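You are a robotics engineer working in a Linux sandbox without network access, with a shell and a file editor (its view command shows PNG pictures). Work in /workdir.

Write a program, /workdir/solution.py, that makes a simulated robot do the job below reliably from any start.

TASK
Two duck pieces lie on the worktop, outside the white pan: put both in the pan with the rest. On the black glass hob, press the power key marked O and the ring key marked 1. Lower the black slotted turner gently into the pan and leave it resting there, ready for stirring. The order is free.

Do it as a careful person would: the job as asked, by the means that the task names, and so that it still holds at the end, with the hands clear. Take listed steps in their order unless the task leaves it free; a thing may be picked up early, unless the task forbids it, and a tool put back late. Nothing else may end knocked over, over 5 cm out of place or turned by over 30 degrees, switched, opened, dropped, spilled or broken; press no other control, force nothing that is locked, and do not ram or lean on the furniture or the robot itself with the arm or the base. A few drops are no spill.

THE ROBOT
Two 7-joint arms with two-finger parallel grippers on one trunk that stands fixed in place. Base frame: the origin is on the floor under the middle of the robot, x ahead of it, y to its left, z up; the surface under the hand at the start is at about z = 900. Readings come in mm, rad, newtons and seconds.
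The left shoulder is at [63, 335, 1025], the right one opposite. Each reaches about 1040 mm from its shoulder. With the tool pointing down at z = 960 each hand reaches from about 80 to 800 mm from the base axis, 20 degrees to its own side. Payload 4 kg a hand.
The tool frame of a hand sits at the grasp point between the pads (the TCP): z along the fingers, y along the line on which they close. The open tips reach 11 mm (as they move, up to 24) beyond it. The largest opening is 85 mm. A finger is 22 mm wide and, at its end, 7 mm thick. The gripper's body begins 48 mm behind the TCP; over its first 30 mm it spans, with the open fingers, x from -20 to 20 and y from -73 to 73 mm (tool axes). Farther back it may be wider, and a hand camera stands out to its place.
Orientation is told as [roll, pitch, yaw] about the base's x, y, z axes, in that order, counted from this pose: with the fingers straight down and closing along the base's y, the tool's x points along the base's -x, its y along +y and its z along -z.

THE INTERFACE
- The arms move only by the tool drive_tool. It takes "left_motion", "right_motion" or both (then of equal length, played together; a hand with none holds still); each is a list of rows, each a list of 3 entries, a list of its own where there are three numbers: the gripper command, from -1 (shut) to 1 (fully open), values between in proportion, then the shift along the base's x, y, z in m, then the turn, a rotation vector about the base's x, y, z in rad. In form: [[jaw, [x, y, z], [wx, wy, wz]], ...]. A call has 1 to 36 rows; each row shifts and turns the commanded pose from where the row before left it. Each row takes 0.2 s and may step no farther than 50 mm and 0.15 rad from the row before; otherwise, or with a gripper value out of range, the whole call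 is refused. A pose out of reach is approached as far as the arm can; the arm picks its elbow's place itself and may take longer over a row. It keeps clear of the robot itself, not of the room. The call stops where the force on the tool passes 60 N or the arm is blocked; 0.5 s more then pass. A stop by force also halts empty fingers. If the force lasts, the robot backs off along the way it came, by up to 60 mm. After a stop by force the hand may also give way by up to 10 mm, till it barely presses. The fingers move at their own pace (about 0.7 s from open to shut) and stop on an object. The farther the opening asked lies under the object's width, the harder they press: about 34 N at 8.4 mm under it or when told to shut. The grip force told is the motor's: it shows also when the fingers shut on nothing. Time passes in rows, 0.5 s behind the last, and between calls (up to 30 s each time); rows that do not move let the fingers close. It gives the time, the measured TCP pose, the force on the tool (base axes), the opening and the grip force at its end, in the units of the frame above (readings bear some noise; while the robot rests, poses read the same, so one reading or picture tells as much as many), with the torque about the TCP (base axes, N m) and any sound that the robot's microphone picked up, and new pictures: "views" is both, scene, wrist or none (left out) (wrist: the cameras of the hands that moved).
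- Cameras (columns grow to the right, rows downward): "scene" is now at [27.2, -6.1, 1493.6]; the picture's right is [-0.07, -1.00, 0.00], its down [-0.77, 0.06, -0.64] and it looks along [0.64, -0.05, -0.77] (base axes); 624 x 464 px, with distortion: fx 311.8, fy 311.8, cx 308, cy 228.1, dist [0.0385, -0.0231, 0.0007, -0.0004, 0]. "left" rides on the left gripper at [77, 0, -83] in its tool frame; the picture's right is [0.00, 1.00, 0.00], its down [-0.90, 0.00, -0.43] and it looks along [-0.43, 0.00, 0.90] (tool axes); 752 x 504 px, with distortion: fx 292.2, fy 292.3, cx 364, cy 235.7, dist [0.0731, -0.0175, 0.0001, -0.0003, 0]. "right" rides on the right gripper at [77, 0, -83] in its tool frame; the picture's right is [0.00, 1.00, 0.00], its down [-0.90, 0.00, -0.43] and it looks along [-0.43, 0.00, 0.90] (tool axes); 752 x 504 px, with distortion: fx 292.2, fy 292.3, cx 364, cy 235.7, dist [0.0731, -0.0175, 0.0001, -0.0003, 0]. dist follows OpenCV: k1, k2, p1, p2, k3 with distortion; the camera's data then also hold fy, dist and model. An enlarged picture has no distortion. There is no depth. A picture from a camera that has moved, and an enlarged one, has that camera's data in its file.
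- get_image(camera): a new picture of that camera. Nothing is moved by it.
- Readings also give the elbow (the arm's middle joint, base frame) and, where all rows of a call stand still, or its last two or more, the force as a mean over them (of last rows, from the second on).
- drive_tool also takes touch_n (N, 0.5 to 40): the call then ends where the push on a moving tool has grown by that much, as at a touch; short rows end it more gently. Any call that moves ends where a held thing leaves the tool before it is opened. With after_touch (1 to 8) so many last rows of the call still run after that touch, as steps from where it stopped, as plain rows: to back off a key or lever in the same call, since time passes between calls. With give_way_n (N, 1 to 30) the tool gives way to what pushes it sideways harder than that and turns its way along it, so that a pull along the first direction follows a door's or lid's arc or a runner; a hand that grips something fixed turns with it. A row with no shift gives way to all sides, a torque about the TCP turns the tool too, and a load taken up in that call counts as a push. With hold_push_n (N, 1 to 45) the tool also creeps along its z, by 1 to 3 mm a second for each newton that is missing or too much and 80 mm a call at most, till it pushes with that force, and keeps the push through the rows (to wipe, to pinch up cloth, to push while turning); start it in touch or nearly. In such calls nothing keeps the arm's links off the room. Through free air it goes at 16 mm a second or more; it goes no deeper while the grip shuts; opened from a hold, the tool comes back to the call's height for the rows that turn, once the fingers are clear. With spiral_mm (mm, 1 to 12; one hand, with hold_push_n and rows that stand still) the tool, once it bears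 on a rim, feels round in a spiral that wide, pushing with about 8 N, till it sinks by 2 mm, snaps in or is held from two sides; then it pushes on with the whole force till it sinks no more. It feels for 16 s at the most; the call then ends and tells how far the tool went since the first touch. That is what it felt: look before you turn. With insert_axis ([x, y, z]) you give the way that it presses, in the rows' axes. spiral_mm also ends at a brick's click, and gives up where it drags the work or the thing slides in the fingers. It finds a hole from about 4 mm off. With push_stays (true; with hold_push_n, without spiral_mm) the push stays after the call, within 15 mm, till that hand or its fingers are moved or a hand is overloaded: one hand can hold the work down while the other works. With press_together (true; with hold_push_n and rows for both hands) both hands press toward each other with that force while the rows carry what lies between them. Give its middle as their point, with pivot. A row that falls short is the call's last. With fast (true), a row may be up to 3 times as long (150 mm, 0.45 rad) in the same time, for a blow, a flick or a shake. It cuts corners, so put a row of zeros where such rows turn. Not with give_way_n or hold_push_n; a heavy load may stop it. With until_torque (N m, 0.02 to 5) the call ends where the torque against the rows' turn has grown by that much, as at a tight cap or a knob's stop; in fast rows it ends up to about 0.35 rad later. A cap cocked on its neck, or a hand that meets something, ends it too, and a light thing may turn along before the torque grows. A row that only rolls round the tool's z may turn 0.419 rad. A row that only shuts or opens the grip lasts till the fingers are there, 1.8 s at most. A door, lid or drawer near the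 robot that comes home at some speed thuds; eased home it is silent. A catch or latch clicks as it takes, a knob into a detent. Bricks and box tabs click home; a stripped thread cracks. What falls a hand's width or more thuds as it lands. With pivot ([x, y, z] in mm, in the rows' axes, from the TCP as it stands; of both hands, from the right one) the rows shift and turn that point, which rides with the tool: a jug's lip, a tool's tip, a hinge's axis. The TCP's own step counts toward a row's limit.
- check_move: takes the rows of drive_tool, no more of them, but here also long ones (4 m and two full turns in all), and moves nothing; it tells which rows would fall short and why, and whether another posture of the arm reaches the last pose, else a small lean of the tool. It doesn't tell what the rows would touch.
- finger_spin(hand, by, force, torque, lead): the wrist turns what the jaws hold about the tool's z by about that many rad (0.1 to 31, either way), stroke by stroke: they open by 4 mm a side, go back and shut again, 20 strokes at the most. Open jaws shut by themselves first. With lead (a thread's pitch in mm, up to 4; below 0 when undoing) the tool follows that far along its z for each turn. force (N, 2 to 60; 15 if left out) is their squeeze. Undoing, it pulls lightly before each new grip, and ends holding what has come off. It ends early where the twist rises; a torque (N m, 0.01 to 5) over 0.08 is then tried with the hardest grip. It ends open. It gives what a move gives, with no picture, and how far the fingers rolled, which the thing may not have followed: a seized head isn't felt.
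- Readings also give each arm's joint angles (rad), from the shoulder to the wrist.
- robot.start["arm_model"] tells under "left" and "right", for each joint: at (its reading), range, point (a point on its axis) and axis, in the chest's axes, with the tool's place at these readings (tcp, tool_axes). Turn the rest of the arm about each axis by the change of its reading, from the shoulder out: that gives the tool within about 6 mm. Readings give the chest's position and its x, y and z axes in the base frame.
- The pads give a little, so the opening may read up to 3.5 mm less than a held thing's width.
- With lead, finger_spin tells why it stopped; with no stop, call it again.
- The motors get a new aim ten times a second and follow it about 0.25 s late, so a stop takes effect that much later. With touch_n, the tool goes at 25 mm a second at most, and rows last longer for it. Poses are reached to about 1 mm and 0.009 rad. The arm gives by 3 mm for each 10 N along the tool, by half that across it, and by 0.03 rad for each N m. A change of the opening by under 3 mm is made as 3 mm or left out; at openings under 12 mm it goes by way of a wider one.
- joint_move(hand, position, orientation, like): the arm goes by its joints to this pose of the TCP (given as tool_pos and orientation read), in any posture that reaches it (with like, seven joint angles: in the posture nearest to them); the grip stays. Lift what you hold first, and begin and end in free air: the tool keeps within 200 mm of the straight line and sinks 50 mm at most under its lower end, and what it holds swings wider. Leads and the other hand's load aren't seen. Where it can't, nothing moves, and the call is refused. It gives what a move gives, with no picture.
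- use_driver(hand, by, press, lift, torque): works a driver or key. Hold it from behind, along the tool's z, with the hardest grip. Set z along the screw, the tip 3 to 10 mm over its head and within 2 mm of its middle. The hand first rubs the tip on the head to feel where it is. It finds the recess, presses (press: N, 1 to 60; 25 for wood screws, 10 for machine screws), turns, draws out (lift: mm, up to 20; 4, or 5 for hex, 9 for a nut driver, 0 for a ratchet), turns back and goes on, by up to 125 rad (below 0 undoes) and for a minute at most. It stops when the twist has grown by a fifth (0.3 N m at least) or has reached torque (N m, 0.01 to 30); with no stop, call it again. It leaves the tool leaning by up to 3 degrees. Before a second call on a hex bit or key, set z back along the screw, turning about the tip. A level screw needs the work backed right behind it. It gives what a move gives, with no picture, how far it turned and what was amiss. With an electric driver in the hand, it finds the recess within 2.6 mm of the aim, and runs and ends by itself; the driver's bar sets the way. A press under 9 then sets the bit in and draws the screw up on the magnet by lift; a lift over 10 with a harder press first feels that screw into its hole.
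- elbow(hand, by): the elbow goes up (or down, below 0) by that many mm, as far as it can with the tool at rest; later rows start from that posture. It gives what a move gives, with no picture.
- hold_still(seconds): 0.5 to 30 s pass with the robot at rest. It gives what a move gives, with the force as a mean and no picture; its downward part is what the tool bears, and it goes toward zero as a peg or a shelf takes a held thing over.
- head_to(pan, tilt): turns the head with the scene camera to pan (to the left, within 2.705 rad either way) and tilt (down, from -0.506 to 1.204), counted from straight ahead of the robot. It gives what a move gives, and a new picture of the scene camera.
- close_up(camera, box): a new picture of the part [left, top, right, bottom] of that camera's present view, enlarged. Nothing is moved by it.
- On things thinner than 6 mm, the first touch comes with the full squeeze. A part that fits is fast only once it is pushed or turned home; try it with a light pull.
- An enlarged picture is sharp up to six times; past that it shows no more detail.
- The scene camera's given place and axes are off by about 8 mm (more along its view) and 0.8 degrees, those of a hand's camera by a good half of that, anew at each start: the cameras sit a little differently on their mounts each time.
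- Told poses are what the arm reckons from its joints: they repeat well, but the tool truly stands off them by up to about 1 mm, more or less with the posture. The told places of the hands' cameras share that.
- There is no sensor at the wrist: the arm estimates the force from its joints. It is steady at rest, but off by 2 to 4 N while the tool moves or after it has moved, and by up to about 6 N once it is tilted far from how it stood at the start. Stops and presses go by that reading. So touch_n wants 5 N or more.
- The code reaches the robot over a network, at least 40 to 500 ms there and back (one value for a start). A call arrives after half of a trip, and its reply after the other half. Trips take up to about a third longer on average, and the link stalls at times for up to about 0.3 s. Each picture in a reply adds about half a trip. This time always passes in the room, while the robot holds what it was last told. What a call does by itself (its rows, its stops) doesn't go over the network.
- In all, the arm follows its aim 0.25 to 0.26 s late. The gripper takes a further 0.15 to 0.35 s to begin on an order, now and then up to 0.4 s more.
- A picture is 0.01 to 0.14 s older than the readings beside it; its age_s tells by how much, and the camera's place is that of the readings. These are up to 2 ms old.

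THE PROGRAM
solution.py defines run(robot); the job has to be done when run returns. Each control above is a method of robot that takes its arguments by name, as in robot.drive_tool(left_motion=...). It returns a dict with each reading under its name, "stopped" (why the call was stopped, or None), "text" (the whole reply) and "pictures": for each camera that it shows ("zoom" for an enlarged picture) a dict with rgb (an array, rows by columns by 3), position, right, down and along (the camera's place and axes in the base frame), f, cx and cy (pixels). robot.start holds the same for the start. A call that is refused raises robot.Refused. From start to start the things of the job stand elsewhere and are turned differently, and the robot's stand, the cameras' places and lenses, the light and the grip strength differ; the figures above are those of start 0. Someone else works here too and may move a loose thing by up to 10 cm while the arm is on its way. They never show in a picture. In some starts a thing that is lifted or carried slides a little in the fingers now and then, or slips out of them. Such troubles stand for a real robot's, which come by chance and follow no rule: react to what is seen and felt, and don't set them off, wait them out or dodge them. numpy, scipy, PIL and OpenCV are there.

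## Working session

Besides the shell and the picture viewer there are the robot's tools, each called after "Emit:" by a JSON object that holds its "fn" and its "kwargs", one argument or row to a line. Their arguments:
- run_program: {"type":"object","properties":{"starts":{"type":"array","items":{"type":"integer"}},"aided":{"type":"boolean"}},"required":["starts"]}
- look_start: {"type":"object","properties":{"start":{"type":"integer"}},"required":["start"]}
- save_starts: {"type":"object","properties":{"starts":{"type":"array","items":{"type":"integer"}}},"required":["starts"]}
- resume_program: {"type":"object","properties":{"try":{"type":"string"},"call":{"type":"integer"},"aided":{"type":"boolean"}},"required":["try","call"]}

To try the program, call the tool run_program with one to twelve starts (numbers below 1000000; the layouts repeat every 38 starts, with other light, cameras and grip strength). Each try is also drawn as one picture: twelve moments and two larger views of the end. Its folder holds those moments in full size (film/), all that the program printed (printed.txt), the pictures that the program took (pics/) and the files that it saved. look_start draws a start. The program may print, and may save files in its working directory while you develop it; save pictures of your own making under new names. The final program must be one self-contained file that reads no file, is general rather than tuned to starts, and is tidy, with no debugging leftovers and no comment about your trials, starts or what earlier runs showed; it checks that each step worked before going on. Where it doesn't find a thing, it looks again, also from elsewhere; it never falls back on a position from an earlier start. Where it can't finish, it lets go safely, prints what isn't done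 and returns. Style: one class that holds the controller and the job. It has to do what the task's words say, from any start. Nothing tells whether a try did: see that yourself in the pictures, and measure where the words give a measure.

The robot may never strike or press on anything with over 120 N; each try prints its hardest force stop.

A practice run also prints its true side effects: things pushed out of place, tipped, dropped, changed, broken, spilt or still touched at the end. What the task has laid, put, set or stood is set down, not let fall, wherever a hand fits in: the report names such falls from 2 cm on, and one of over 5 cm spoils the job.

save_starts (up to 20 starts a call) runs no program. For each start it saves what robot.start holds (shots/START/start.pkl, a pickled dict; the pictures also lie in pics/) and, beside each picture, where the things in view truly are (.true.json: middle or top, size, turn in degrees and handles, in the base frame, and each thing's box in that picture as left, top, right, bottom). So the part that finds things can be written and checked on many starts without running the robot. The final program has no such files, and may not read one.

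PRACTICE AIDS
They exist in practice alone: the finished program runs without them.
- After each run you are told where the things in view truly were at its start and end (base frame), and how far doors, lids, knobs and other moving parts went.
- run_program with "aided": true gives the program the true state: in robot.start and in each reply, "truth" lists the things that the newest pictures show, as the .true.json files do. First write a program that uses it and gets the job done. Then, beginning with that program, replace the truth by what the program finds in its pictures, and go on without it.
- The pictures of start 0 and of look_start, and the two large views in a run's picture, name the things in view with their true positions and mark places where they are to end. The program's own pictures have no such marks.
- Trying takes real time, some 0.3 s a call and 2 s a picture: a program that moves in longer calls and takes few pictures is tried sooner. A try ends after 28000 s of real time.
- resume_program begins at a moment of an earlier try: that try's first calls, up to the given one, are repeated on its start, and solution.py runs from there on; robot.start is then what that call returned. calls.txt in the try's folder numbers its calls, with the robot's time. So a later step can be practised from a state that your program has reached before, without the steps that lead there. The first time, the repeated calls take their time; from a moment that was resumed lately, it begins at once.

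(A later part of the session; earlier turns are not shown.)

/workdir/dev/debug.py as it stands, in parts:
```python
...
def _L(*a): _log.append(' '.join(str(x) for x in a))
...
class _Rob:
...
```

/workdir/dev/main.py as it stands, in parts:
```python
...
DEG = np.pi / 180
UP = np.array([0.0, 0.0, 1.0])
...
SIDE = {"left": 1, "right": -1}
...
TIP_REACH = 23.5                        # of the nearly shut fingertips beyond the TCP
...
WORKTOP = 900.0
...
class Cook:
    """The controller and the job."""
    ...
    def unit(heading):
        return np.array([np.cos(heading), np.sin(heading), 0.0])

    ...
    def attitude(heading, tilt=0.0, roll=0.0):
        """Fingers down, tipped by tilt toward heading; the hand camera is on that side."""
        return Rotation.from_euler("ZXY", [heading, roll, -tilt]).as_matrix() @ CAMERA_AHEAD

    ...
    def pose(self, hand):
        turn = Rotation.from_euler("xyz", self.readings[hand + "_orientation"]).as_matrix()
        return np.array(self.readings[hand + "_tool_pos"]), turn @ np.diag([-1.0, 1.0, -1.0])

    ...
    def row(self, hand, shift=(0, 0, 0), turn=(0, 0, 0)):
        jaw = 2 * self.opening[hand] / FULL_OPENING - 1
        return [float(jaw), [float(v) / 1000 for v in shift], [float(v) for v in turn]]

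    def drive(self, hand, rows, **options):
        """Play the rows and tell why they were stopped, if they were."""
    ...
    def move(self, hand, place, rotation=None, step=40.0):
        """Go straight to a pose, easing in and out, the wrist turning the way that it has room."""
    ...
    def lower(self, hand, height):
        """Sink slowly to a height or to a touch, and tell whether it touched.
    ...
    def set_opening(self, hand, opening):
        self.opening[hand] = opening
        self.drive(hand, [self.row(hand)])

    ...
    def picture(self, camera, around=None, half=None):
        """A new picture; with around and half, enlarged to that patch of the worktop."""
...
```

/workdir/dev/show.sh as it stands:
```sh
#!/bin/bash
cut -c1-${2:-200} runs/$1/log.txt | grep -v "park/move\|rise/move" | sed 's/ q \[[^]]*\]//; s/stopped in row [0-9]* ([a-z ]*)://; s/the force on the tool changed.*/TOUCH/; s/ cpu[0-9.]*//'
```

```bash
cd /workdir; dev/show.sh 012_start29 165 | sed -n '/^18 44s/,/^34 71s/p;/^39 81s/,/^55 108s/p;/^60 119s/,/^72 138s/p'; grep -n "left the" runs/012_start*/log.txt | sed 's/.*\] the/the/' | cut -c1-300; for s in 30 3 7 29 34 10; do echo "== $s"; grep -A3 "grasp/set_opening.* w \(1[89]\|2[012]\)\.[0-9] g [1-9][0-9]" runs/012_start$s/log.txt | grep -v "TRUE duck" | cut -c1-130; done
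```

```text
18 44s rt50 r pick_duck/lower 26 [288.2, -60.1, 927.4] F [-1.2, 0.1, 3.6] w 61.2 g 0.0  
19 46s rt52 r grasp/set_opening 1 [288.1, -60.2, 927.4] F [-1.1, 0.7, 4.2] w 58.0 g 0.2  
20 47s rt53 r grasp/set_opening 1 [288.2, -60.1, 927.5] F [-1.1, 0.6, 4.2] w 53.9 g 0.0  
21 48s rt54 r grasp/set_opening 1 [288.2, -60.1, 927.5] F [-0.9, 0.5, 4.1] w 51.3 g 0.1  
22 50s rt55 r grasp/set_opening 1 [288.1, -60.1, 927.5] F [-1.0, 0.6, 4.1] w 48.1 g 0.1  
23 51s rt57 r grasp/set_opening 1 [288.2, -60.1, 927.5] F [-1.1, 0.8, 4.1] w 45.2 g 0.0  
24 53s rt58 r grasp/set_opening 1 [288.2, -60.1, 927.5] F [-1.2, 0.7, 4.2] w 42.0 g 0.1  
25 54s rt59 r grasp/set_opening 1 [288.2, -60.1, 927.5] F [-1.0, 0.6, 4.2] w 39.1 g 0.1  
26 55s rt60 r grasp/set_opening 1 [288.2, -60.1, 927.5] F [-0.9, 0.5, 4.3] w 36.0 g 0.0  
27 57s rt62 r grasp/set_opening 1 [288.2, -60.1, 927.5] F [-1.0, 0.6, 4.2] w 32.8 g 0.1  
28 58s rt64 r grasp/set_opening 1 [288.1, -60.2, 927.6] F [-1.3, 0.7, 4.4] w 30.7 g 9.0  
      TRUE duck pi 31.0 [300.0, -58.0, 912.0] -156.0 0 [900.0, 925.0]
PRINT Duck piece: it slipped out of the fingers
32 67s rt73 r joint_move [449.5, -560.0, 1159.6] 
   find_ducks (shot6) -> (([300,-58,914] ~) ([281,109,914] ~))
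34 71s rt78 r look_down/move 16 [283.8, -76.5, 1060.3] F [-0.5, -1.3, 2.3] w 85.3 g 0.1  
39 81s rt88 r pick_duck/lower 25 [301.7, -61.7, 926.1] F [-0.5, -0.9, 1.9] w 61.2 g 0.1  
40 83s rt90 r grasp/set_opening 1 [301.7, -61.6, 926.1] F [-0.4, -0.9, 2.0] w 58.3 g 0.1  
41 84s rt91 r grasp/set_opening 1 [301.8, -61.6, 926.1] F [-0.5, -0.8, 2.0] w 54.5 g 0.1  
42 86s rt92 r grasp/set_opening 1 [301.7, -61.6, 926.1] F [-0.3, -0.7, 2.2] w 51.3 g 0.1  
43 87s rt93 r grasp/set_opening 1 [301.7, -61.6, 926.1] F [-0.5, -0.9, 2.0] w 48.4 g 0.0  
44 88s rt95 r grasp/set_opening 1 [301.7, -61.7, 926.1] F [-0.4, -0.6, 2.1] w 45.2 g 0.0  
45 90s rt96 r grasp/set_opening 1 [301.7, -61.6, 926.1] F [-0.2, -0.9, 2.1] w 42.0 g 0.0  
46 91s rt97 r grasp/set_opening 1 [301.7, -61.6, 926.1] F [-0.2, -0.9, 1.9] w 39.1 g 0.1  
47 92s rt98 r grasp/set_opening 1 [301.8, -61.6, 926.1] F [-0.4, -1.0, 2.1] w 36.0 g 0.1  
48 94s rt100 r grasp/set_opening 1 [301.7, -61.6, 926.1] F [-0.1, -0.9, 2.0] w 33.1 g 0.0  
49 95s rt101 r grasp/set_opening 1 [301.7, -61.7, 926.2] F [-0.5, -0.9, 2.2] w 30.7 g 8.3  
      TRUE duck pi 31.0 [313.0, -58.0, 912.0] -145.0 0 [900.0, 925.0]
PRINT Duck piece: it slipped out of the fingers
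53 104s rt110 r joint_move [450.0, -560.5, 1159.8] 
   find_ducks (shot9) -> (([313,-59,914] ~) ([281,109,914] ~))
55 108s rt115 r look_down/move 15 [296.4, -77.0, 1061.1] F [-0.2, 1.4, 2.2] w 84.7 g 0.0  
60 119s rt126 r pick_duck/lower 25 [314.3, -62.4, 925.3] F [-0.7, -0.8, 3.1] w 60.9 g 0.0  
61 120s rt127 r grasp/set_opening 1 [314.3, -62.4, 925.3] F [-0.9, -1.0, 3.1] w 58.0 g 0.0  
62 121s rt129 r grasp/set_opening 1 [314.3, -62.4, 925.3] F [-0.6, -0.7, 3.2] w 54.8 g 0.0  
63 123s rt130 r grasp/set_opening 1 [314.3, -62.4, 925.3] F [-0.7, -0.7, 2.8] w 51.9 g 0.0  
64 124s rt131 r grasp/set_opening 1 [314.3, -62.4, 925.3] F [-0.8, -0.6, 3.1] w 48.7 g 0.1  
65 125s rt132 r grasp/set_opening 1 [314.3, -62.4, 925.3] F [-0.5, -0.8, 3.0] w 44.7 g 0.0  
66 127s rt134 r grasp/set_opening 1 [314.3, -62.4, 925.3] F [-0.6, -1.0, 3.0] w 42.0 g 0.1  
67 128s rt135 r grasp/set_opening 1 [314.3, -62.4, 925.3] F [-0.7, -0.7, 3.1] w 38.9 g 0.1  
68 129s rt136 r grasp/set_opening 1 [314.3, -62.4, 925.3] F [-0.7, -0.7, 3.2] w 35.7 g 0.1  
69 131s rt137 r grasp/set_opening 1 [314.3, -62.4, 925.3] F [-0.7, -0.6, 3.0] w 32.8 g 0.1  
70 132s rt139 r grasp/set_opening 1 [314.3, -62.3, 925.4] F [-0.8, -0.9, 3.1] w 31.6 g 4.9  
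      TRUE duck pi 31.0 [312.0, -58.0, 912.0] -145.0 0 [900.0, 925.0]
      TRUE duck pi 31.0 [312.0, -58.0, 998.0] -145.0 0 [985.0, 1010.0]
72 138s rt147 r look_down/move 14 [751.1, -163.9, 1088.2] F [-0.9, 1.2, 2.6] w 31.6 g 5.0  
runs/012_start29/log.txt:35:29 60s rt66 r rise/move 6 [287.4, -60.9, 994.5] F [-1.5, 0.6, 2.0] w 29.3 g 0.1 q [0.7, 0.2, -0.2, 1.9, 0.0, 1.1, 0.7] stopped in row 5 (right hand): the held thing left the tool; the commanded pose is now the measured one 
runs/012_start29/log.txt:59:50 96s rt103 r rise/move 6 [301.6, -62.0, 989.6] F [-0.7, 0.4, 1.3] w 29.3 g 0.0 q [0.7, 0.2, -0.1, 1.8, 0.0, 1.1, 0.7] stopped in row 5 (right hand): the held thing left the tool; the commanded pose is now the measured one 
runs/012_start3/log.txt:141:96 201s rt532 r look_down/move 10 [687.4, -133.8, 1080.3] F [-1.0, 0.6, -0.1] w 0.0 g 30.7 q [0.6, 0.4, 0.4, 1.4, -0.1, 0.7, -0.1] stopped in row 9 (right hand): the held thing left the tool; the commanded pose is now the measured one 
runs/012_start34/log.txt:119:82 165s rt399 r pick_turner/move 10 [641.6, 175.5, 1020.2] F [0.5, -0.5, -0.1] w 0.0 g 21.9 q [1.1, 0.8, 0.6, 0.9, -0.1, 0.9, -0.9] stopped in row 8 (right hand): the held thing left the tool; the commanded pose is now the measured one 
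== 30
98 205s rt518 r grasp/set_opening 1 [395.0, 64.1, 927.8] F [-0.4, -0.6, -2.2] w 21.8 g 27.9 q [0.5, 0.4, -0.3, 2.1, -0.4, 0.1, 0.7
      TRUE slotted 336.0 [431.0, 128.0, 916.0] 60.0 0 [900.0, 932.0]
99 208s rt523 r pick_turner/move 10 [395.5, 62.6, 1040.5] F [-0.6, -1.3, -3.5] w 21.8 g 27.5 q [0.7, 0.2, -0.1, 1.9, -0.3, 0.5, 0.
      TRUE slotted 336.0 [432.0, 126.0, 1029.0] 60.0 0 [1012.0, 1045.0]
== 3
28 61s rt66 r grasp/set_opening 1 [326.0, -197.0, 926.0] F [-2.2, -1.5, -0.8] w 19.5 g 13.3 q [0.6, 0.1, 0.2, 2.1, -0.0, 0.9, 1.5]
29 63s rt69 r rise/move 6 [325.9, -197.2, 1010.9] F [-0.1, -0.4, 0.7] w 19.5 g 3.8 q [0.6, 0.0, 0.1, 2.0, -0.0, 1.2, 1.5]  
--
94 196s rt473 r grasp/set_opening 1 [566.9, 76.0, 927.9] F [-0.7, -0.2, 0.6] w 21.1 g 41.9 q [1.3, 0.8, 0.7, 1.4, 0.0, 0.7, -1.0] 
      TRUE slotted 336.0 [633.0, 70.0, 916.0] -6.0 0 [900.0, 932.0]
95 199s rt482 r pick_turner/move 10 [566.5, 76.2, 1041.0] F [-0.4, -0.2, -2.0] w 21.1 g 42.3 q [1.3, 0.6, 0.7, 1.2, 0.1, 1.0, -0.9
      TRUE slotted 336.0 [629.0, 71.0, 1003.0] -5.0 22 [923.0, 1082.0]
== 7
80 188s rt416 l grasp/set_opening 1 [643.1, 135.3, 931.2] F [0.0, 1.6, 0.5] w 20.5 g 39.7 q [0.7, 0.8, 0.5, 1.2, -0.0, 1.1, -0.5] 
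      TRUE slotted 336.0 [592.0, 133.0, 916.0] -173.0 1 [900.0, 933.0]
81 191s rt421 l pick_turner/move 10 [643.4, 136.6, 1039.7] F [-0.1, 1.8, -1.7] w 20.5 g 39.1 q [0.7, 0.7, 0.5, 1.0, -0.0, 1.4, -0.
      TRUE slotted 336.0 [593.0, 134.0, 1024.0] -173.0 1 [1008.0, 1041.0]
--
97 237s rt498 r grasp/set_opening 1 [343.0, 71.0, 928.4] F [-2.0, -1.1, 0.8] w 22.0 g 40.2 q [0.7, 0.3, -0.3, 2.2, -0.3, 0.1, 0.4]
      TRUE slotted 336.0 [380.0, 137.0, 916.0] 61.0 0 [900.0, 932.0]
98 240s rt503 r pick_turner/move 10 [342.9, 70.8, 1040.2] F [-1.7, -1.6, -1.6] w 22.0 g 39.7 q [0.7, 0.1, -0.2, 2.0, -0.2, 0.5, 0.
      TRUE slotted 336.0 [380.0, 137.0, 1028.0] 61.0 0 [1011.0, 1044.0]
== 29
123 233s rt490 r grasp/set_opening 1 [614.2, 178.0, 931.3] F [-1.0, -2.2, 2.6] w 21.2 g 24.1 q [1.1, 0.8, 0.5, 1.2, -0.2, 0.6, -0.
      TRUE slotted 336.0 [687.0, 187.0, 916.0] 4.0 0 [900.0, 932.0]
124 235s rt494 r pick_turner/move 10 [613.8, 178.9, 1040.2] F [0.5, -0.9, 2.3] w 21.2 g 24.6 q [1.1, 0.7, 0.5, 1.1, -0.1, 0.8, -0.
      TRUE slotted 336.0 [687.0, 188.0, 1025.0] 4.0 0 [1009.0, 1041.0]
== 34
58 116s rt268 r grasp/set_opening 1 [365.6, 158.9, 925.2] F [-0.1, -0.5, -0.8] w 19.6 g 17.0 q [1.1, 0.7, 0.2, 1.2, -0.1, 1.2, -0.
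59 118s rt271 r rise/move 6 [366.3, 158.8, 1010.8] F [0.1, -0.1, -2.2] w 19.6 g 16.7 q [1.1, 0.7, 0.2, 1.0, -0.1, 1.5, -0.8]  
--
81 163s rt395 r grasp/set_opening 1 [642.9, 175.7, 930.9] F [0.9, -0.6, 1.4] w 20.0 g 28.4 q [1.1, 0.9, 0.6, 1.1, -0.2, 0.7, -0.9]
      TRUE slotted 336.0 [706.0, 176.0, 916.0] -3.0 1 [899.0, 933.0]
82 165s rt399 r pick_turner/move 10 [641.6, 175.5, 1020.2] F [0.5, -0.5, -0.1] w 0.0 g 21.9 q [1.1, 0.8, 0.6, 0.9, -0.1, 0.9, -0.9
      TRUE slotted 336.0 [696.0, 181.0, 916.0] 26.0 0 [900.0, 932.0]
--
95 193s rt445 r grasp/set_opening 1 [637.4, 152.2, 929.4] F [1.1, -0.9, 1.4] w 20.8 g 28.6 q [0.9, 0.8, 0.4, 1.2, -0.1, 0.5, -0.2]
      TRUE slotted 336.0 [697.0, 181.0, 916.0] 26.0 0 [900.0, 932.0]
96 196s rt450 r pick_turner/move 10 [637.9, 150.6, 1039.9] F [0.9, -1.7, -0.7] w 20.8 g 28.6 q [0.9, 0.7, 0.4, 1.0, -0.1, 0.8, -0.
      TRUE slotted 336.0 [697.0, 179.0, 1026.0] 26.0 0 [1010.0, 1043.0]
== 10
82 153s rt385 l grasp/set_opening 1 [860.2, 168.5, 928.6] F [1.1, 0.5, -1.3] w 22.1 g 44.2 q [0.5, 1.0, 0.6, 0.9, -0.4, 0.7, -0.1]
      TRUE slotted 336.0 [804.0, 161.0, 916.0] -173.0 0 [900.0, 932.0]
83 156s rt391 l pick_turner/move 10 [859.0, 169.1, 1040.1] F [3.0, 0.9, -1.8] w 22.1 g 44.7 q [0.4, 0.9, 0.6, 0.6, -0.4, 1.0, -0.2
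--
99 195s rt453 r grasp/set_opening 1 [371.3, 77.6, 929.9] F [-0.7, -0.1, -1.0] w 21.2 g 45.2 q [0.6, 0.4, -0.3, 2.1, -0.4, 0.1, 0.6
      TRUE slotted 336.0 [403.0, 138.0, 916.0] 63.0 0 [900.0, 932.0]
100 197s rt458 r pick_turner/move 10 [372.3, 77.3, 1039.7] F [-3.3, 0.5, 0.1] w 21.2 g 44.7 q [0.6, 0.2, -0.2, 1.9, -0.3, 0.5, 0.5
      TRUE slotted 336.0 [403.0, 137.0, 1026.0] 63.0 0 [1010.0, 1042.0]
```

```bash
cd /workdir; sed -n 90,97p runs/012_start3/calls.txt | cut -c1-200; sed -n 78,84p runs/012_start34/calls.txt | cut -c1-200; sed -n 17,30p runs/012_start29/calls.txt | cut -c1-120; cat dev/exp_grip.py | head -50; ls runs/012_start3/pics | head -80
```

```text
90 186.4 s get_image
91 188.7 s drive_tool
92 190.8 s drive_tool
93 194.8 s drive_tool
94 196.3 s drive_tool
95 199.1 s drive_tool
96 201.4 s drive_tool
97 202.9 s drive_tool
78 154.8 s drive_tool
79 156.9 s drive_tool
80 160.8 s drive_tool
81 162.8 s drive_tool
82 164.8 s drive_tool
83 166.1 s drive_tool
84 167.4 s drive_tool
17 38.6 s drive_tool
18 44.5 s drive_tool
19 45.8 s drive_tool
20 47.2 s drive_tool
21 48.5 s drive_tool
22 49.9 s drive_tool
23 51.2 s drive_tool
24 52.6 s drive_tool
25 53.9 s drive_tool
26 55.3 s drive_tool
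27 56.6 s drive_tool
28 58.0 s drive_tool
29 59.6 s drive_tool
30 61.0 s drive_tool

def run(robot):
    c=Cook(robot); out=[]
    T={}
    _n=c.note
    def note(r):
        for t in r.get('truth',[]):
            if t['name']=='duck piece' and t['size'] in ([36,30,29],[31,39,25]): T[t['size'][0]]=t
        return _n(r)
    c.note=note; note(robot.start)
    c.park('left'); h='right'
    for k,rel,under in ((31,10,99),(36,58,4)):
        t=T[k]; ctr=np.array(t['centre'])
        b=c.bearing(h,ctr)
        head=(t['yaw']+rel-90)*DEG
        head=b+((head-b+np.pi/2)%np.pi-np.pi/2)
        tilt=30*DEG if ctr[1]>200 else 0
        R=c.attitude(head,tilt); c.opening[h]=50
        p=np.r_[ctr[:2],902+11*np.sin(tilt)]-TIP_REACH*R[:,2]; p[:2]+=7*R[:2,2]
        c.rise(h,1000)
        c.move(h,np.r_[p[:2],1000],R)
        c.move(h,p,step=12)
        for o in np.arange(40,9,-3.1):
            c.set_opening(h,o); r=c.readings
            out.append(f'{k} ask {o:.1f} w {r[h+"_grip_width"]} f {r[h+"_gripper_force"]} t {r["time"]} {T[k]}')
            if r[h+"_grip_width"]-o>1 and under<10: break
        if under>10:
            c.set_opening(h,0); r=c.readings; out.append(f'{k} shut w {r[h+"_grip_width"]} f {r[h+"_gripper_force"]}')
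        c.drive(h,[c.row(h,6*UP)]*2+[c.row(h)]*30); r=c.readings
        out.append(f'{k} lifted w {r[h+"_grip_width"]} f {r[h+"_gripper_force"]} {T[k]} {r["text"][-300:] if "heard" in r["text"] else ""}')
        c.drive(h,[c.row(h,-6*UP)]*2)
        c.set_opening(h,50)
        for o in np.arange(37,9,-3.1):
            c.set_opening(h,o); r=c.readings
            out.append(f'{k} again {o:.1f} w {r[h+"_grip_width"]} f {r[h+"_gripper_force"]}')
            if r[h+"_grip_width"]-o>1: break
        c.set_opening(h,50)
        c.rise(h,1000)
    open('log.txt','w').write('\n'.join(out))
000_left.json
000_left.png
000_right.json
000_right.png
000_scene.json
000_scene.png
005_scene.json
005_scene.png
006_scene.json
006_scene.png
008_left.json
008_left.png
012_right.json
012_right.png
016_scene.json
016_scene.png
018_right.json
018_right.png
021_right.json
021_right.png
040_right.json
040_right.png
049_right.json
049_right.png
053_scene.json
053_scene.png
055_right.json
055_right.png
058_right.json
058_right.png
078_right.json
078_right.png
088_right.json
088_right.png
092_scene.json
092_scene.png
093_scene.json
093_scene.png
095_right.json
095_right.png
098_right.json
098_right.png
109_scene.json
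109_scene.png
111_right.json
111_right.png
114_right.json
114_right.png
126_scene.json
126_scene.png
128_right.json
128_right.png
130_scene.json
130_scene.png
132_right.json
132_right.png
134_scene.json
134_scene.png
136_right.json
136_right.png
139_scene.json
139_scene.png
141_right.json
141_right.png
143_scene.json
143_scene.png
145_right.json
145_right.png
147_scene.json
147_scene.png
149_right.json
149_right.png
152_scene.json
152_scene.png
154_right.json
154_right.png
158_right.json
158_right.png
159_zoom.json
159_zoom.png
```

```bash
cd /workdir; cat > dev/resume_head.py <<'E'


def resumed(robot):
    c=Cook.__new__(Cook); c.robot=robot; c.readings=dict(robot.start)
    c.opening={h:float(c.readings[h+'_grip_width']) for h in SIDE}; c.taken_at=dict.fromkeys(SIDE)
    c.shoulder={'left':np.array([63.,335,1025]),'right':np.array([63.,-335,1025])}
    c.white={k:np.ones(3) for k in ('scene','left','right')}; c.whole={}
    c.main,c.helper='right','left'; c.pan=c.bowl=c.panel=c.meat=c.loose=None
    return c
E
cat > dev/exp_slip.py <<'E'

def run(robot):
    c=resumed(_Rob(robot)); h='right'; T={}
    _n=c.note
    def note(r):
        for t in r.get('truth',[]):
            if t['name']=='slotted turner': T['t']=t
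        return _n(r)
    c.note=note; note(robot.start)
    try:
        p0,R0=c.pose(h)
        for k,(along,tilt) in enumerate([(None,0),(-60,35),(-60,35),(-45,35),(-25,35),(-10,35),(-100,35),(-60,20)]):
            if along is not None:
                c.picture(h); t=T['t']; hd=t['yaw']*DEG
                R0=c.attitude(hd,tilt*DEG); p0=np.array(t['centre'])+along*c.unit(hd)-16*R0[:,2]
                p0[2]=WORKTOP+3+np.abs(R0[2])@(11,16,TIP_REACH)
                c.opening[h]=48.; c.move(h,p0+30*UP,R0,step=15); c.move(h,p0,step=6)
            c.note(c.robot.hold_still(seconds=1)); _L('EXP',k,along,tilt,'empty',c.readings[h+'_ft_force'],c.readings[h+'_torque'])
            c.set_opening(h,0.); c.picture(h)
            for i in range(4):
                c.drive(h,[c.row(h,14*UP)]*2)
                if c.readings[h+'_grip_width']<4: break
            c.note(c.robot.hold_still(seconds=1)); _L('EXP held',c.readings[h+'_ft_force'],c.readings[h+'_torque']); c.picture(h)
            if c.readings[h+'_grip_width']>4:
                c.drive(h,[c.row(h,45*UP),c.row(h,-45*UP)]*3); c.picture(h)
                c.move(h,p0+50*UP,step=15); c.lower(h,p0[2]-1)
            c.set_opening(h,48.); c.move(h,np.r_[p0[:2],1000],step=15)
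    except Exception: _L(_tb.format_exc())
    finally:
        open('log.txt','w').write('\n'.join(_log)+'\n'); _pk.dump(_shots,open('shots.pkl','wb'))
E
cat dev/main.py dev/debug.py dev/resume_head.py dev/exp_slip.py > solution.py
```

```text
(no output)
```

Emit:
{"fn": "resume_program", "kwargs": {
  "try": "012_start3",
  "call": 93,
  "aided": true
}}

```text
start 3: the program ran to its end; ended at 445 s after 144 calls; force stops 0; side effects: none; picture: runs/013_start3/film.png
truly, at the start (base frame, mm): duck piece middle [326.0, -200.0, 914.0], turned -34.0 degrees; shallow casserole pan middle [785.0, -158.0, 934.0], turned -90.0 degrees; duck piece middle [250.0, -244.0, 912.0], turned -105.0 degrees; hob power key middle [524.0, -40.0, 905.0], slid to -0.0 (shut 0.0, open 2.0); left zone key middle [524.0, -190.0, 905.0], slid to -0.0 (shut 0.0, open 2.0); slotted turner middle [658.0, 167.0, 916.0], turned -2.0 degrees; middle zone key middle [524.0, -245.0, 905.0], slid to -0.0 (shut 0.0, open 2.0); right zone key middle [524.0, -300.0, 905.0], slid to -0.0 (shut 0.0, open 2.0); plus key middle [524.0, -125.0, 905.0], slid to -0.0 (shut 0.0, open 2.0); minus key middle [524.0, -85.0, 905.0], slid to -0.0 (shut 0.0, open 2.0); spoon rest middle [643.0, -375.0, 915.0], turned -89.0 degrees; duck piece middle [680.0, -184.0, 921.0], turned -90.0 degrees; duck piece middle [695.0, -238.0, 921.0], turned -90.0 degrees; duck piece middle [705.0, -201.0, 923.0], turned -90.0 degrees; duck piece middle [719.0, -255.0, 924.0], turned -90.0 degrees; duck piece middle [701.0, -155.0, 919.0], turned -90.0 degrees
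truly, at the end (base frame, mm): duck piece middle [797.0, -191.0, 925.0], turned -104.0 degrees; shallow casserole pan middle [785.0, -158.0, 934.0], turned -90.0 degrees; duck piece middle [759.0, -191.0, 922.0], turned -108.0 degrees; hob power key middle [524.0, -40.0, 905.0], slid to -0.0 (shut 0.0, open 2.0); left zone key middle [524.0, -190.0, 905.0], slid to -0.0 (shut 0.0, open 2.0); slotted turner middle [638.0, 82.0, 916.0], turned 0.0 degrees; minus key middle [524.0, -85.0, 905.0], slid to -0.0 (shut 0.0, open 2.0); duck piece middle [714.0, -55.0, 924.0], turned -91.0 degrees; duck piece middle [684.0, -94.0, 924.0], turned -90.0 degrees; duck piece middle [745.0, -46.0, 925.0], turned -90.0 degrees; plus key middle [524.0, -125.0, 905.0], slid to -0.0 (shut 0.0, open 2.0); duck piece middle [706.0, -91.0, 920.0], turned -90.0 degrees; duck piece middle [721.0, -82.0, 920.0], turned -90.0 degrees; measuring jug middle [600.0, 665.0, 972.0], turned -102.0 degrees; steel mixing bowl middle [615.0, 350.0, 950.0], turned -90.0 degrees; duck piece middle [701.0, -155.0, 919.0], turned -90.0 degrees
truly, parts that move: hob power key slides from 0 (shut) to 2 (open) mm: -0 at the start, -0 to -0 on the way, -0 at the end; left zone key slides from 0 (shut) to 2 (open) mm: -0 at the start, -0 to -0 on the way, -0 at the end; middle zone key slides from 0 (shut) to 2 (open) mm: -0 at the start, -0 to -0 on the way, -0 at the end; right zone key slides from 0 (shut) to 2 (open) mm: -0 at the start, -0 to -0 on the way, -0 at the end; plus key slides from 0 (shut) to 2 (open) mm: -0 at the start, -0 to -0 on the way, -0 at the end; minus key slides from 0 (shut) to 2 (open) mm: -0 at the start, -0 to -0 on the way, -0 at the end; kettle switch turns from 0 (shut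) to 14 (open) degrees: 0 at the start, 0 to 0 on the way, 0 at the end; top pan drawer unit pan drawer slides from 0 (shut) to 635 (open) mm: 0 at the start, 0 to 0 on the way, 0 at the end
```

```bash
cd /workdir; dev/show.sh 013_start3 130 | grep -v "TRUE duck\|run/move" | sed 's/ rt[0-9]* r <module>\/run//; s/TRUE slotted 336.0/T/' | head -190
```

```text
      T [633.0, 69.0, 916.0] -5.0 0 [900.0, 932.0]
EXP 0 None 0 empty [-0.5, -0.1, 0.5] [0.28, -0.02, -0.02]
2 198s rt643 r run/set_opening 1 [566.8, 75.8, 928.0] F [-0.4, -0.2, 0.6] w 21.1 g 42.3  
      T [633.0, 70.0, 916.0] -5.0 0 [900.0, 932.0]
4 200s 2 [566.4, 75.7, 956.2] F [-2.2, -0.7, -2.0] w 21.1 g 41.5  
      T [633.0, 70.0, 944.0] -5.0 1 [927.0, 961.0]
5 201s 2 [566.7, 75.7, 984.4] F [-0.9, -2.3, -2.1] w 21.1 g 42.2  
      T [633.0, 69.0, 963.0] -6.0 8 [925.0, 1002.0]
6 202s 2 [566.6, 76.4, 1012.5] F [-1.1, -2.1, -1.9] w 21.1 g 41.6  
      T [631.0, 70.0, 983.0] -6.0 15 [923.0, 1042.0]
7 204s 2 [567.1, 75.9, 1039.9] F [-1.8, -0.3, -1.9] w 21.1 g 42.3  
      T [630.0, 71.0, 1003.0] -5.0 21 [926.0, 1080.0]
EXP held [-1.7, 0.0, -1.6] [0.46, -0.38, 0.34]
10 208s 6 [567.0, 74.9, 1040.7] F [-1.5, -1.1, -1.4] w 21.1 g 42.0  
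      T [630.0, 69.0, 1005.0] -6.0 20 [931.0, 1079.0]
      T [630.0, 70.0, 1005.0] -6.0 20 [931.0, 1078.0]
      T [633.0, 70.0, 962.0] -6.0 3 [938.0, 986.0]
13 217s rt714 r run/lower 32 [566.7, 76.9, 937.9] F [-2.1, -0.3, -0.9] w 21.1 g 41.4 stoppe
      T [632.0, 71.0, 934.0] -5.0 7 [898.0, 970.0]
14 218s rt721 r run/lower 8 [566.6, 76.3, 937.3] F [-1.4, 0.2, -3.5] w 21.1 g 42.4 stopped 
      T [632.0, 71.0, 933.0] -5.0 6 [899.0, 966.0]
15 221s rt727 r run/set_opening 1 [567.0, 75.7, 938.7] F [-0.6, -1.1, 0.6] w 48.3 g 0.1  
      T [637.0, 77.0, 916.0] 0.0 0 [900.0, 932.0]
EXP 1 -60 35 empty [-1.4, -1.8, 0.3] [0.31, -0.1, 0.12]
21 231s rt744 r run/set_opening 1 [567.8, 77.4, 929.0] F [-1.4, -1.9, 0.4] w 21.1 g 41.7  
23 232s 2 [567.7, 77.2, 956.8] F [-0.9, 0.1, -0.4] w 21.1 g 41.8  
      T [637.0, 77.0, 944.0] 0.0 0 [928.0, 960.0]
24 234s 2 [567.3, 77.2, 984.8] F [-1.5, -0.9, -2.2] w 21.1 g 42.7  
      T [636.0, 77.0, 972.0] 0.0 0 [955.0, 988.0]
25 235s 2 [568.0, 77.3, 1013.3] F [-1.5, -1.7, -2.6] w 21.1 g 41.7  
      T [637.0, 77.0, 1000.0] 0.0 0 [984.0, 1016.0]
26 236s 2 [567.8, 77.1, 1040.6] F [-0.2, -1.0, -1.0] w 21.1 g 41.9  
      T [636.0, 77.0, 1028.0] 0.0 0 [1011.0, 1044.0]
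      T [636.0, 77.0, 1027.0] 0.0 0 [1011.0, 1044.0]
EXP held [-0.4, -1.0, -1.1] [0.16, -0.03, 0.07]
29 241s 6 [567.2, 77.4, 1040.1] F [-0.7, -1.8, -1.2] w 21.1 g 41.7  
      T [636.0, 77.0, 1027.0] 0.0 0 [1010.0, 1043.0]
      T [638.0, 77.0, 966.0] 0.0 0 [950.0, 983.0]
32 251s rt784 r run/lower 33 [568.7, 76.7, 928.8] F [-0.5, -2.0, 1.6] w 21.1 g 41.4  
      T [638.0, 77.0, 916.0] 0.0 0 [900.0, 932.0]
33 253s rt787 r run/set_opening 1 [568.2, 76.6, 926.0] F [-2.2, -2.2, -0.2] w 48.3 g 0.1  
      T [638.0, 78.0, 916.0] 0.0 0 [900.0, 932.0]
EXP 2 -60 35 empty [-1.3, -1.8, 0.2] [0.16, -0.18, 0.03]
39 263s rt804 r run/set_opening 1 [569.4, 77.8, 928.9] F [-1.5, -1.8, 0.4] w 21.1 g 42.1  
41 264s 2 [568.9, 77.7, 957.1] F [-0.4, -0.8, -1.7] w 21.1 g 41.5  
      T [637.0, 78.0, 944.0] 0.0 0 [928.0, 960.0]
42 266s 2 [568.6, 77.6, 984.6] F [-0.8, -1.7, -1.8] w 21.1 g 41.4  
      T [637.0, 78.0, 972.0] 0.0 0 [955.0, 988.0]
43 267s 2 [569.5, 77.5, 1013.1] F [-0.8, -1.3, -3.7] w 21.1 g 41.5  
      T [638.0, 78.0, 1000.0] 0.0 0 [984.0, 1016.0]
44 268s 2 [569.5, 77.6, 1041.2] F [-0.9, -2.6, -1.3] w 21.1 g 41.9  
      T [638.0, 78.0, 1028.0] 0.0 0 [1012.0, 1044.0]
EXP held [-1.0, -2.3, -1.3] [0.32, -0.33, 0.04]
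47 272s 6 [569.4, 78.0, 1041.0] F [-0.5, -3.6, -1.4] w 21.1 g 41.9  
      T [638.0, 78.0, 1028.0] 0.0 0 [1012.0, 1045.0]
      T [637.0, 79.0, 966.0] 0.0 0 [950.0, 983.0]
50 283s rt842 r run/lower 33 [569.3, 77.6, 929.0] F [-1.6, -3.1, 0.8] w 21.1 g 41.6 stopped
      T [638.0, 78.0, 916.0] 0.0 0 [900.0, 932.0]
51 284s rt843 r run/lower 1 [568.6, 77.6, 928.9] F [0.0, -2.7, 1.9] w 21.1 g 41.8  
      T [637.0, 78.0, 916.0] 0.0 0 [900.0, 932.0]
52 285s rt846 r run/set_opening 1 [568.5, 77.6, 927.8] F [-1.1, -2.4, 0.8] w 48.3 g 0.1  
EXP 3 -45 35 empty [-0.1, -0.9, 0.0] [0.31, 0.03, -0.09]
58 296s rt863 r run/set_opening 1 [583.1, 77.6, 928.3] F [-0.1, -0.9, 0.1] w 19.5 g 42.0  
60 298s 2 [582.7, 77.4, 956.1] F [-2.0, -1.6, -2.3] w 19.5 g 42.0  
      T [637.0, 78.0, 944.0] 0.0 0 [927.0, 960.0]
61 299s 2 [582.5, 77.5, 984.6] F [-1.0, -1.9, -0.6] w 19.5 g 42.1  
      T [637.0, 78.0, 972.0] 0.0 0 [956.0, 988.0]
62 300s 2 [583.5, 77.4, 1012.3] F [-0.4, -1.4, -0.5] w 19.5 g 42.1  
      T [637.0, 78.0, 1000.0] 0.0 0 [984.0, 1016.0]
63 301s 2 [583.1, 78.0, 1040.9] F [-0.6, -2.5, -0.7] w 19.5 g 41.5  
      T [637.0, 78.0, 1028.0] 0.0 0 [1012.0, 1044.0]
EXP held [-1.1, -2.5, -0.3] [0.3, -0.25, -0.01]
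66 305s 6 [583.1, 77.6, 1042.0] F [-1.1, -0.8, -0.8] w 19.5 g 41.4  
      T [637.0, 78.0, 1030.0] 0.0 0 [1014.0, 1046.0]
      T [637.0, 78.0, 1029.0] 0.0 0 [1013.0, 1045.0]
      T [637.0, 78.0, 964.0] 0.0 0 [948.0, 981.0]
69 315s rt896 r run/lower 31 [583.2, 78.4, 928.4] F [-0.9, -1.7, 2.6] w 19.5 g 42.2  
      T [637.0, 79.0, 916.0] 0.0 0 [900.0, 932.0]
70 316s rt899 r run/set_opening 1 [583.0, 78.2, 927.3] F [-1.3, -0.6, -0.9] w 48.0 g 0.0  
EXP 4 -25 35 empty [-0.8, -2.2, -0.3] [0.3, -0.25, -0.03]
76 327s rt915 r run/set_opening 1 [602.4, 79.9, 928.7] F [-1.0, -2.0, -0.2] w 17.6 g 41.5  
      T [637.0, 80.0, 916.0] 0.0 0 [900.0, 932.0]
78 329s 2 [602.2, 78.5, 955.8] F [-0.7, -2.2, -1.8] w 17.6 g 41.3  
      T [637.0, 79.0, 943.0] 0.0 0 [927.0, 959.0]
79 330s 2 [602.3, 79.6, 983.8] F [-0.2, -2.7, -0.5] w 17.6 g 41.3  
      T [637.0, 80.0, 971.0] 0.0 0 [955.0, 987.0]
80 331s 2 [602.4, 79.2, 1012.5] F [-0.3, -1.2, -2.5] w 17.6 g 42.0  
      T [637.0, 80.0, 1000.0] 0.0 0 [983.0, 1016.0]
81 332s 2 [602.2, 79.0, 1039.9] F [-0.9, -0.6, -1.6] w 17.6 g 41.6  
      T [637.0, 79.0, 1027.0] 0.0 0 [1011.0, 1043.0]
      T [637.0, 79.0, 1028.0] 0.0 0 [1012.0, 1044.0]
EXP held [-1.5, -0.9, -1.5] [0.46, -0.24, -0.18]
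      T [637.0, 79.0, 1028.0] 0.0 0 [1011.0, 1044.0]
84 336s 6 [603.0, 78.9, 1043.8] F [-1.6, -1.4, -0.4] w 17.6 g 41.8  
      T [638.0, 79.0, 1031.0] 0.0 1 [1014.0, 1048.0]
      T [637.0, 79.0, 1028.0] 0.0 0 [1012.0, 1044.0]
      T [637.0, 80.0, 963.0] 0.0 0 [947.0, 979.0]
87 346s rt947 r run/lower 30 [602.8, 79.6, 928.6] F [-0.9, -1.0, 1.0] w 17.6 g 42.1  
      T [637.0, 80.0, 916.0] 0.0 0 [900.0, 932.0]
88 348s rt950 r run/set_opening 1 [602.7, 79.4, 927.6] F [-1.7, -1.4, -0.4] w 48.0 g 0.2  
EXP 5 -10 35 empty [-0.9, -1.4, 0.9] [0.37, -0.13, 0.03]
94 358s rt968 r run/set_opening 1 [617.3, 80.5, 928.8] F [-0.3, -1.9, 0.7] w 16.0 g 42.4  
      T [637.0, 81.0, 916.0] 0.0 0 [900.0, 932.0]
96 360s 2 [617.3, 80.5, 956.5] F [-0.7, -1.4, -0.4] w 16.0 g 42.2  
      T [637.0, 81.0, 944.0] 0.0 0 [927.0, 960.0]
97 361s 2 [617.0, 80.0, 984.9] F [-0.2, -1.4, -0.8] w 16.0 g 41.7  
      T [637.0, 80.0, 972.0] 0.0 0 [956.0, 988.0]
98 362s 2 [617.0, 80.5, 1012.5] F [0.9, -1.9, -2.2] w 16.0 g 41.6  
      T [637.0, 81.0, 1000.0] 0.0 0 [984.0, 1016.0]
99 363s 2 [617.1, 80.9, 1041.0] F [-1.3, -0.5, -1.0] w 16.0 g 41.7  
      T [637.0, 81.0, 1028.0] 0.0 0 [1012.0, 1044.0]
EXP held [-1.2, -0.7, -0.2] [0.07, -0.23, -0.25]
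102 368s 6 [617.3, 80.0, 1040.9] F [-1.4, -1.0, -0.4] w 16.0 g 41.8  
      T [637.0, 80.0, 1028.0] 0.0 1 [1012.0, 1045.0]
      T [637.0, 81.0, 1028.0] 0.0 1 [1012.0, 1045.0]
      T [638.0, 81.0, 965.0] 0.0 1 [948.0, 982.0]
105 377s rt1002 r run/lower 32 [617.6, 80.2, 928.7] F [1.3, -1.1, 1.9] w 16.0 g 41.3  
      T [638.0, 81.0, 916.0] 0.0 0 [900.0, 932.0]
106 379s rt1004 r run/set_opening 1 [617.6, 80.9, 928.6] F [-1.3, -2.2, -0.2] w 48.3 g 0.1 
EXP 6 -100 35 empty [-0.6, -1.7, -1.3] [0.35, -0.28, 0.08]
112 390s rt1020 r run/set_opening 1 [528.9, 80.8, 928.8] F [-0.6, -1.7, -1.4] w 24.0 g 42.2
114 391s 2 [528.8, 80.1, 957.4] F [-1.0, -1.8, -2.1] w 24.0 g 41.8  
      T [638.0, 81.0, 944.0] 0.0 0 [928.0, 960.0]
115 392s 2 [528.9, 80.5, 984.8] F [-2.6, -1.1, -1.4] w 24.0 g 42.4  
      T [638.0, 81.0, 972.0] 0.0 0 [955.0, 988.0]
116 394s 2 [529.1, 80.2, 1012.4] F [-0.7, -1.5, -2.2] w 24.0 g 41.9  
      T [638.0, 81.0, 999.0] 0.0 0 [983.0, 1016.0]
117 395s 2 [528.4, 80.5, 1040.7] F [-1.0, -2.0, -0.9] w 24.0 g 42.0  
      T [637.0, 81.0, 1028.0] 0.0 0 [1011.0, 1044.0]
      T [637.0, 81.0, 1027.0] 0.0 0 [1011.0, 1044.0]
EXP held [-1.0, -2.0, -0.9] [0.2, -0.21, 0.01]
120 399s 6 [528.7, 80.0, 1041.7] F [-1.5, -0.6, -0.3] w 24.0 g 41.8  
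      T [638.0, 80.0, 1029.0] 0.0 0 [1013.0, 1045.0]
      T [637.0, 80.0, 1028.0] 0.0 0 [1012.0, 1045.0]
      T [638.0, 82.0, 964.0] 0.0 0 [947.0, 980.0]
123 409s rt1053 r run/lower 32 [529.0, 81.7, 928.7] F [-1.8, -2.8, 1.3] w 24.0 g 42.0  
      T [638.0, 82.0, 916.0] 0.0 0 [900.0, 932.0]
124 410s rt1055 r run/set_opening 1 [528.8, 81.6, 926.5] F [-1.4, -1.0, -0.2] w 47.7 g 0.1 
EXP 7 -60 20 empty [-1.8, -0.2, 0.7] [0.06, -0.15, -0.13]
130 420s rt1071 r run/set_opening 1 [572.7, 82.2, 929.4] F [-1.8, -0.1, 0.8] w 21.1 g 42.2
132 422s 2 [573.3, 82.0, 957.3] F [-1.2, -1.0, -2.5] w 21.1 g 41.3  
      T [639.0, 82.0, 944.0] 0.0 0 [927.0, 960.0]
133 423s 2 [572.8, 82.0, 985.3] F [-1.0, -1.3, -0.6] w 21.1 g 42.3  
      T [638.0, 82.0, 972.0] 0.0 0 [955.0, 988.0]
134 424s 2 [572.6, 81.7, 1013.5] F [-0.1, -0.8, -1.9] w 21.1 g 41.5 
      T [638.0, 82.0, 1000.0] 0.0 0 [984.0, 1016.0]
135 425s 2 [572.6, 82.0, 1041.6] F [-1.2, -0.9, -1.6] w 21.1 g 42.1 
      T [638.0, 82.0, 1028.0] 0.0 0 [1012.0, 1044.0]
      T [638.0, 82.0, 1028.0] 0.0 0 [1011.0, 1044.0]
EXP held [-1.3, -1.0, -1.6] [0.09, -0.22, -0.13]
138 430s 6 [572.5, 82.7, 1042.8] F [-0.8, -1.3, -1.7] w 21.1 g 41.9 
      T [638.0, 83.0, 1029.0] 0.0 0 [1013.0, 1046.0]
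      T [638.0, 82.0, 1028.0] 0.0 0 [1012.0, 1045.0]
      T [638.0, 82.0, 964.0] 0.0 0 [947.0, 980.0]
141 440s rt1106 r run/lower 32 [572.9, 82.1, 929.4] F [-0.2, -1.7, 1.1] w 21.1 g 41.8 stop
      T [638.0, 82.0, 916.0] 0.0 0 [900.0, 932.0]
142 440s rt1107 r run/lower 1 [573.0, 82.1, 929.4] F [-0.3, -2.0, 2.8] w 21.1 g 42.6  
143 442s rt1109 r run/set_opening 1 [573.0, 82.0, 927.3] F [-2.4, -2.0, 0.2] w 48.3 g 0.0 
```

```bash
cd /workdir; python3 - <<'E'
s=open('dev/exp_slip.py').read()
s=s.replace("(along,tilt) in enumerate([(None,0),(-60,35),(-60,35),(-45,35),(-25,35),(-10,35),(-100,35),(-60,20)])","(along,tilt,roll) in enumerate([(None,0,0),(-60,35,12),(-60,35,12),(-45,35,12),(-60,35,-12),(-25,35,12)])")
s=s.replace("c.attitude(hd,tilt*DEG)","c.attitude(hd,tilt*DEG,roll*DEG)").replace("k,along,tilt,","k,along,tilt,roll,")
s=s.replace("""            for i in range(4):
                c.drive(h,[c.row(h,14*UP)]*2)""","""            for i in range(2):
                c.drive(h,[c.row(h,14*UP)]*4)""")
open('dev/exp_slip2.py','w').write(s)
E
cat dev/main.py dev/debug.py dev/resume_head.py dev/exp_slip2.py > solution.py
```

```text
(no output)
```

Emit:
{"fn": "resume_program", "kwargs": {
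  "try": "012_start34",
  "call": 80,
  "aided": true
}}

```text
start 34: the program ran to its end; ended at 303 s after 90 calls; force stops 0; side effects: none; picture: runs/014_start34/film.png
truly, at the start (base frame, mm): duck piece middle [358.0, 161.0, 914.0], turned -138.0 degrees; shallow casserole pan middle [785.0, -158.0, 934.0], turned -90.0 degrees; duck piece middle [453.0, -109.0, 912.0], turned 115.0 degrees; hob power key middle [524.0, -40.0, 905.0], slid to -0.0 (shut 0.0, open 2.0); left zone key middle [524.0, -190.0, 905.0], slid to -0.0 (shut 0.0, open 2.0); slotted turner middle [706.0, 175.0, 916.0], turned -3.0 degrees; middle zone key middle [524.0, -245.0, 905.0], slid to -0.0 (shut 0.0, open 2.0); plus key middle [524.0, -125.0, 905.0], slid to -0.0 (shut 0.0, open 2.0); right zone key middle [524.0, -300.0, 905.0], slid to -0.0 (shut 0.0, open 2.0); minus key middle [524.0, -85.0, 905.0], slid to -0.0 (shut 0.0, open 2.0); duck piece middle [680.0, -184.0, 921.0], turned -90.0 degrees; duck piece middle [695.0, -238.0, 921.0], turned -90.0 degrees; duck piece middle [701.0, -155.0, 919.0], turned -90.0 degrees; duck piece middle [684.0, -94.0, 924.0], turned -90.0 degrees; duck piece middle [705.0, -201.0, 923.0], turned -90.0 degrees; spoon rest middle [643.0, -375.0, 915.0], turned -89.0 degrees
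truly, at the end (base frame, mm): duck piece middle [835.0, -193.0, 927.0], turned -146.0 degrees; shallow casserole pan middle [785.0, -158.0, 934.0], turned -90.0 degrees; duck piece middle [762.0, -189.0, 922.0], turned 118.0 degrees; hob power key middle [524.0, -40.0, 905.0], slid to -0.0 (shut 0.0, open 2.0); left zone key middle [524.0, -190.0, 905.0], slid to -0.0 (shut 0.0, open 2.0); slotted turner middle [686.0, 180.0, 916.0], turned 40.0 degrees; steel mixing bowl middle [615.0, 350.0, 950.0], turned -90.0 degrees; duck piece middle [745.0, -46.0, 925.0], turned -90.0 degrees; duck piece middle [721.0, -82.0, 920.0], turned -90.0 degrees; egg middle [840.0, 340.0, 928.0], turned -127.0 degrees; duck piece middle [706.0, -91.0, 920.0], turned -90.0 degrees; measuring jug middle [600.0, 665.0, 972.0], turned -102.0 degrees; egg dish middle [836.0, 361.0, 934.0], turned -91.0 degrees; egg middle [835.0, 381.0, 929.0], turned 85.0 degrees; top drawer unit drawer middle [540.0, 300.0, 777.0], slid to 0.0 (shut 0.0, open 635.0); minus key middle [524.0, -85.0, 905.0], slid to -0.0 (shut 0.0, open 2.0)
truly, parts that move: hob power key slides from 0 (shut) to 2 (open) mm: -0 at the start, -0 to -0 on the way, -0 at the end; left zone key slides from 0 (shut) to 2 (open) mm: -0 at the start, -0 to -0 on the way, -0 at the end; middle zone key slides from 0 (shut) to 2 (open) mm: -0 at the start, -0 to -0 on the way, -0 at the end; plus key slides from 0 (shut) to 2 (open) mm: -0 at the start, -0 to -0 on the way, -0 at the end; right zone key slides from 0 (shut) to 2 (open) mm: -0 at the start, -0 to -0 on the way, -0 at the end; minus key slides from 0 (shut) to 2 (open) mm: -0 at the start, -0 to -0 on the way, -0 at the end; kettle switch turns from 0 (shut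) to 14 (open) degrees: 0 at the start, 0 to 0 on the way, 0 at the end; kettle lid turns from 0 (shut) to 82 (open) degrees: -0 at the start, -0 to -0 on the way, -0 at the end
```

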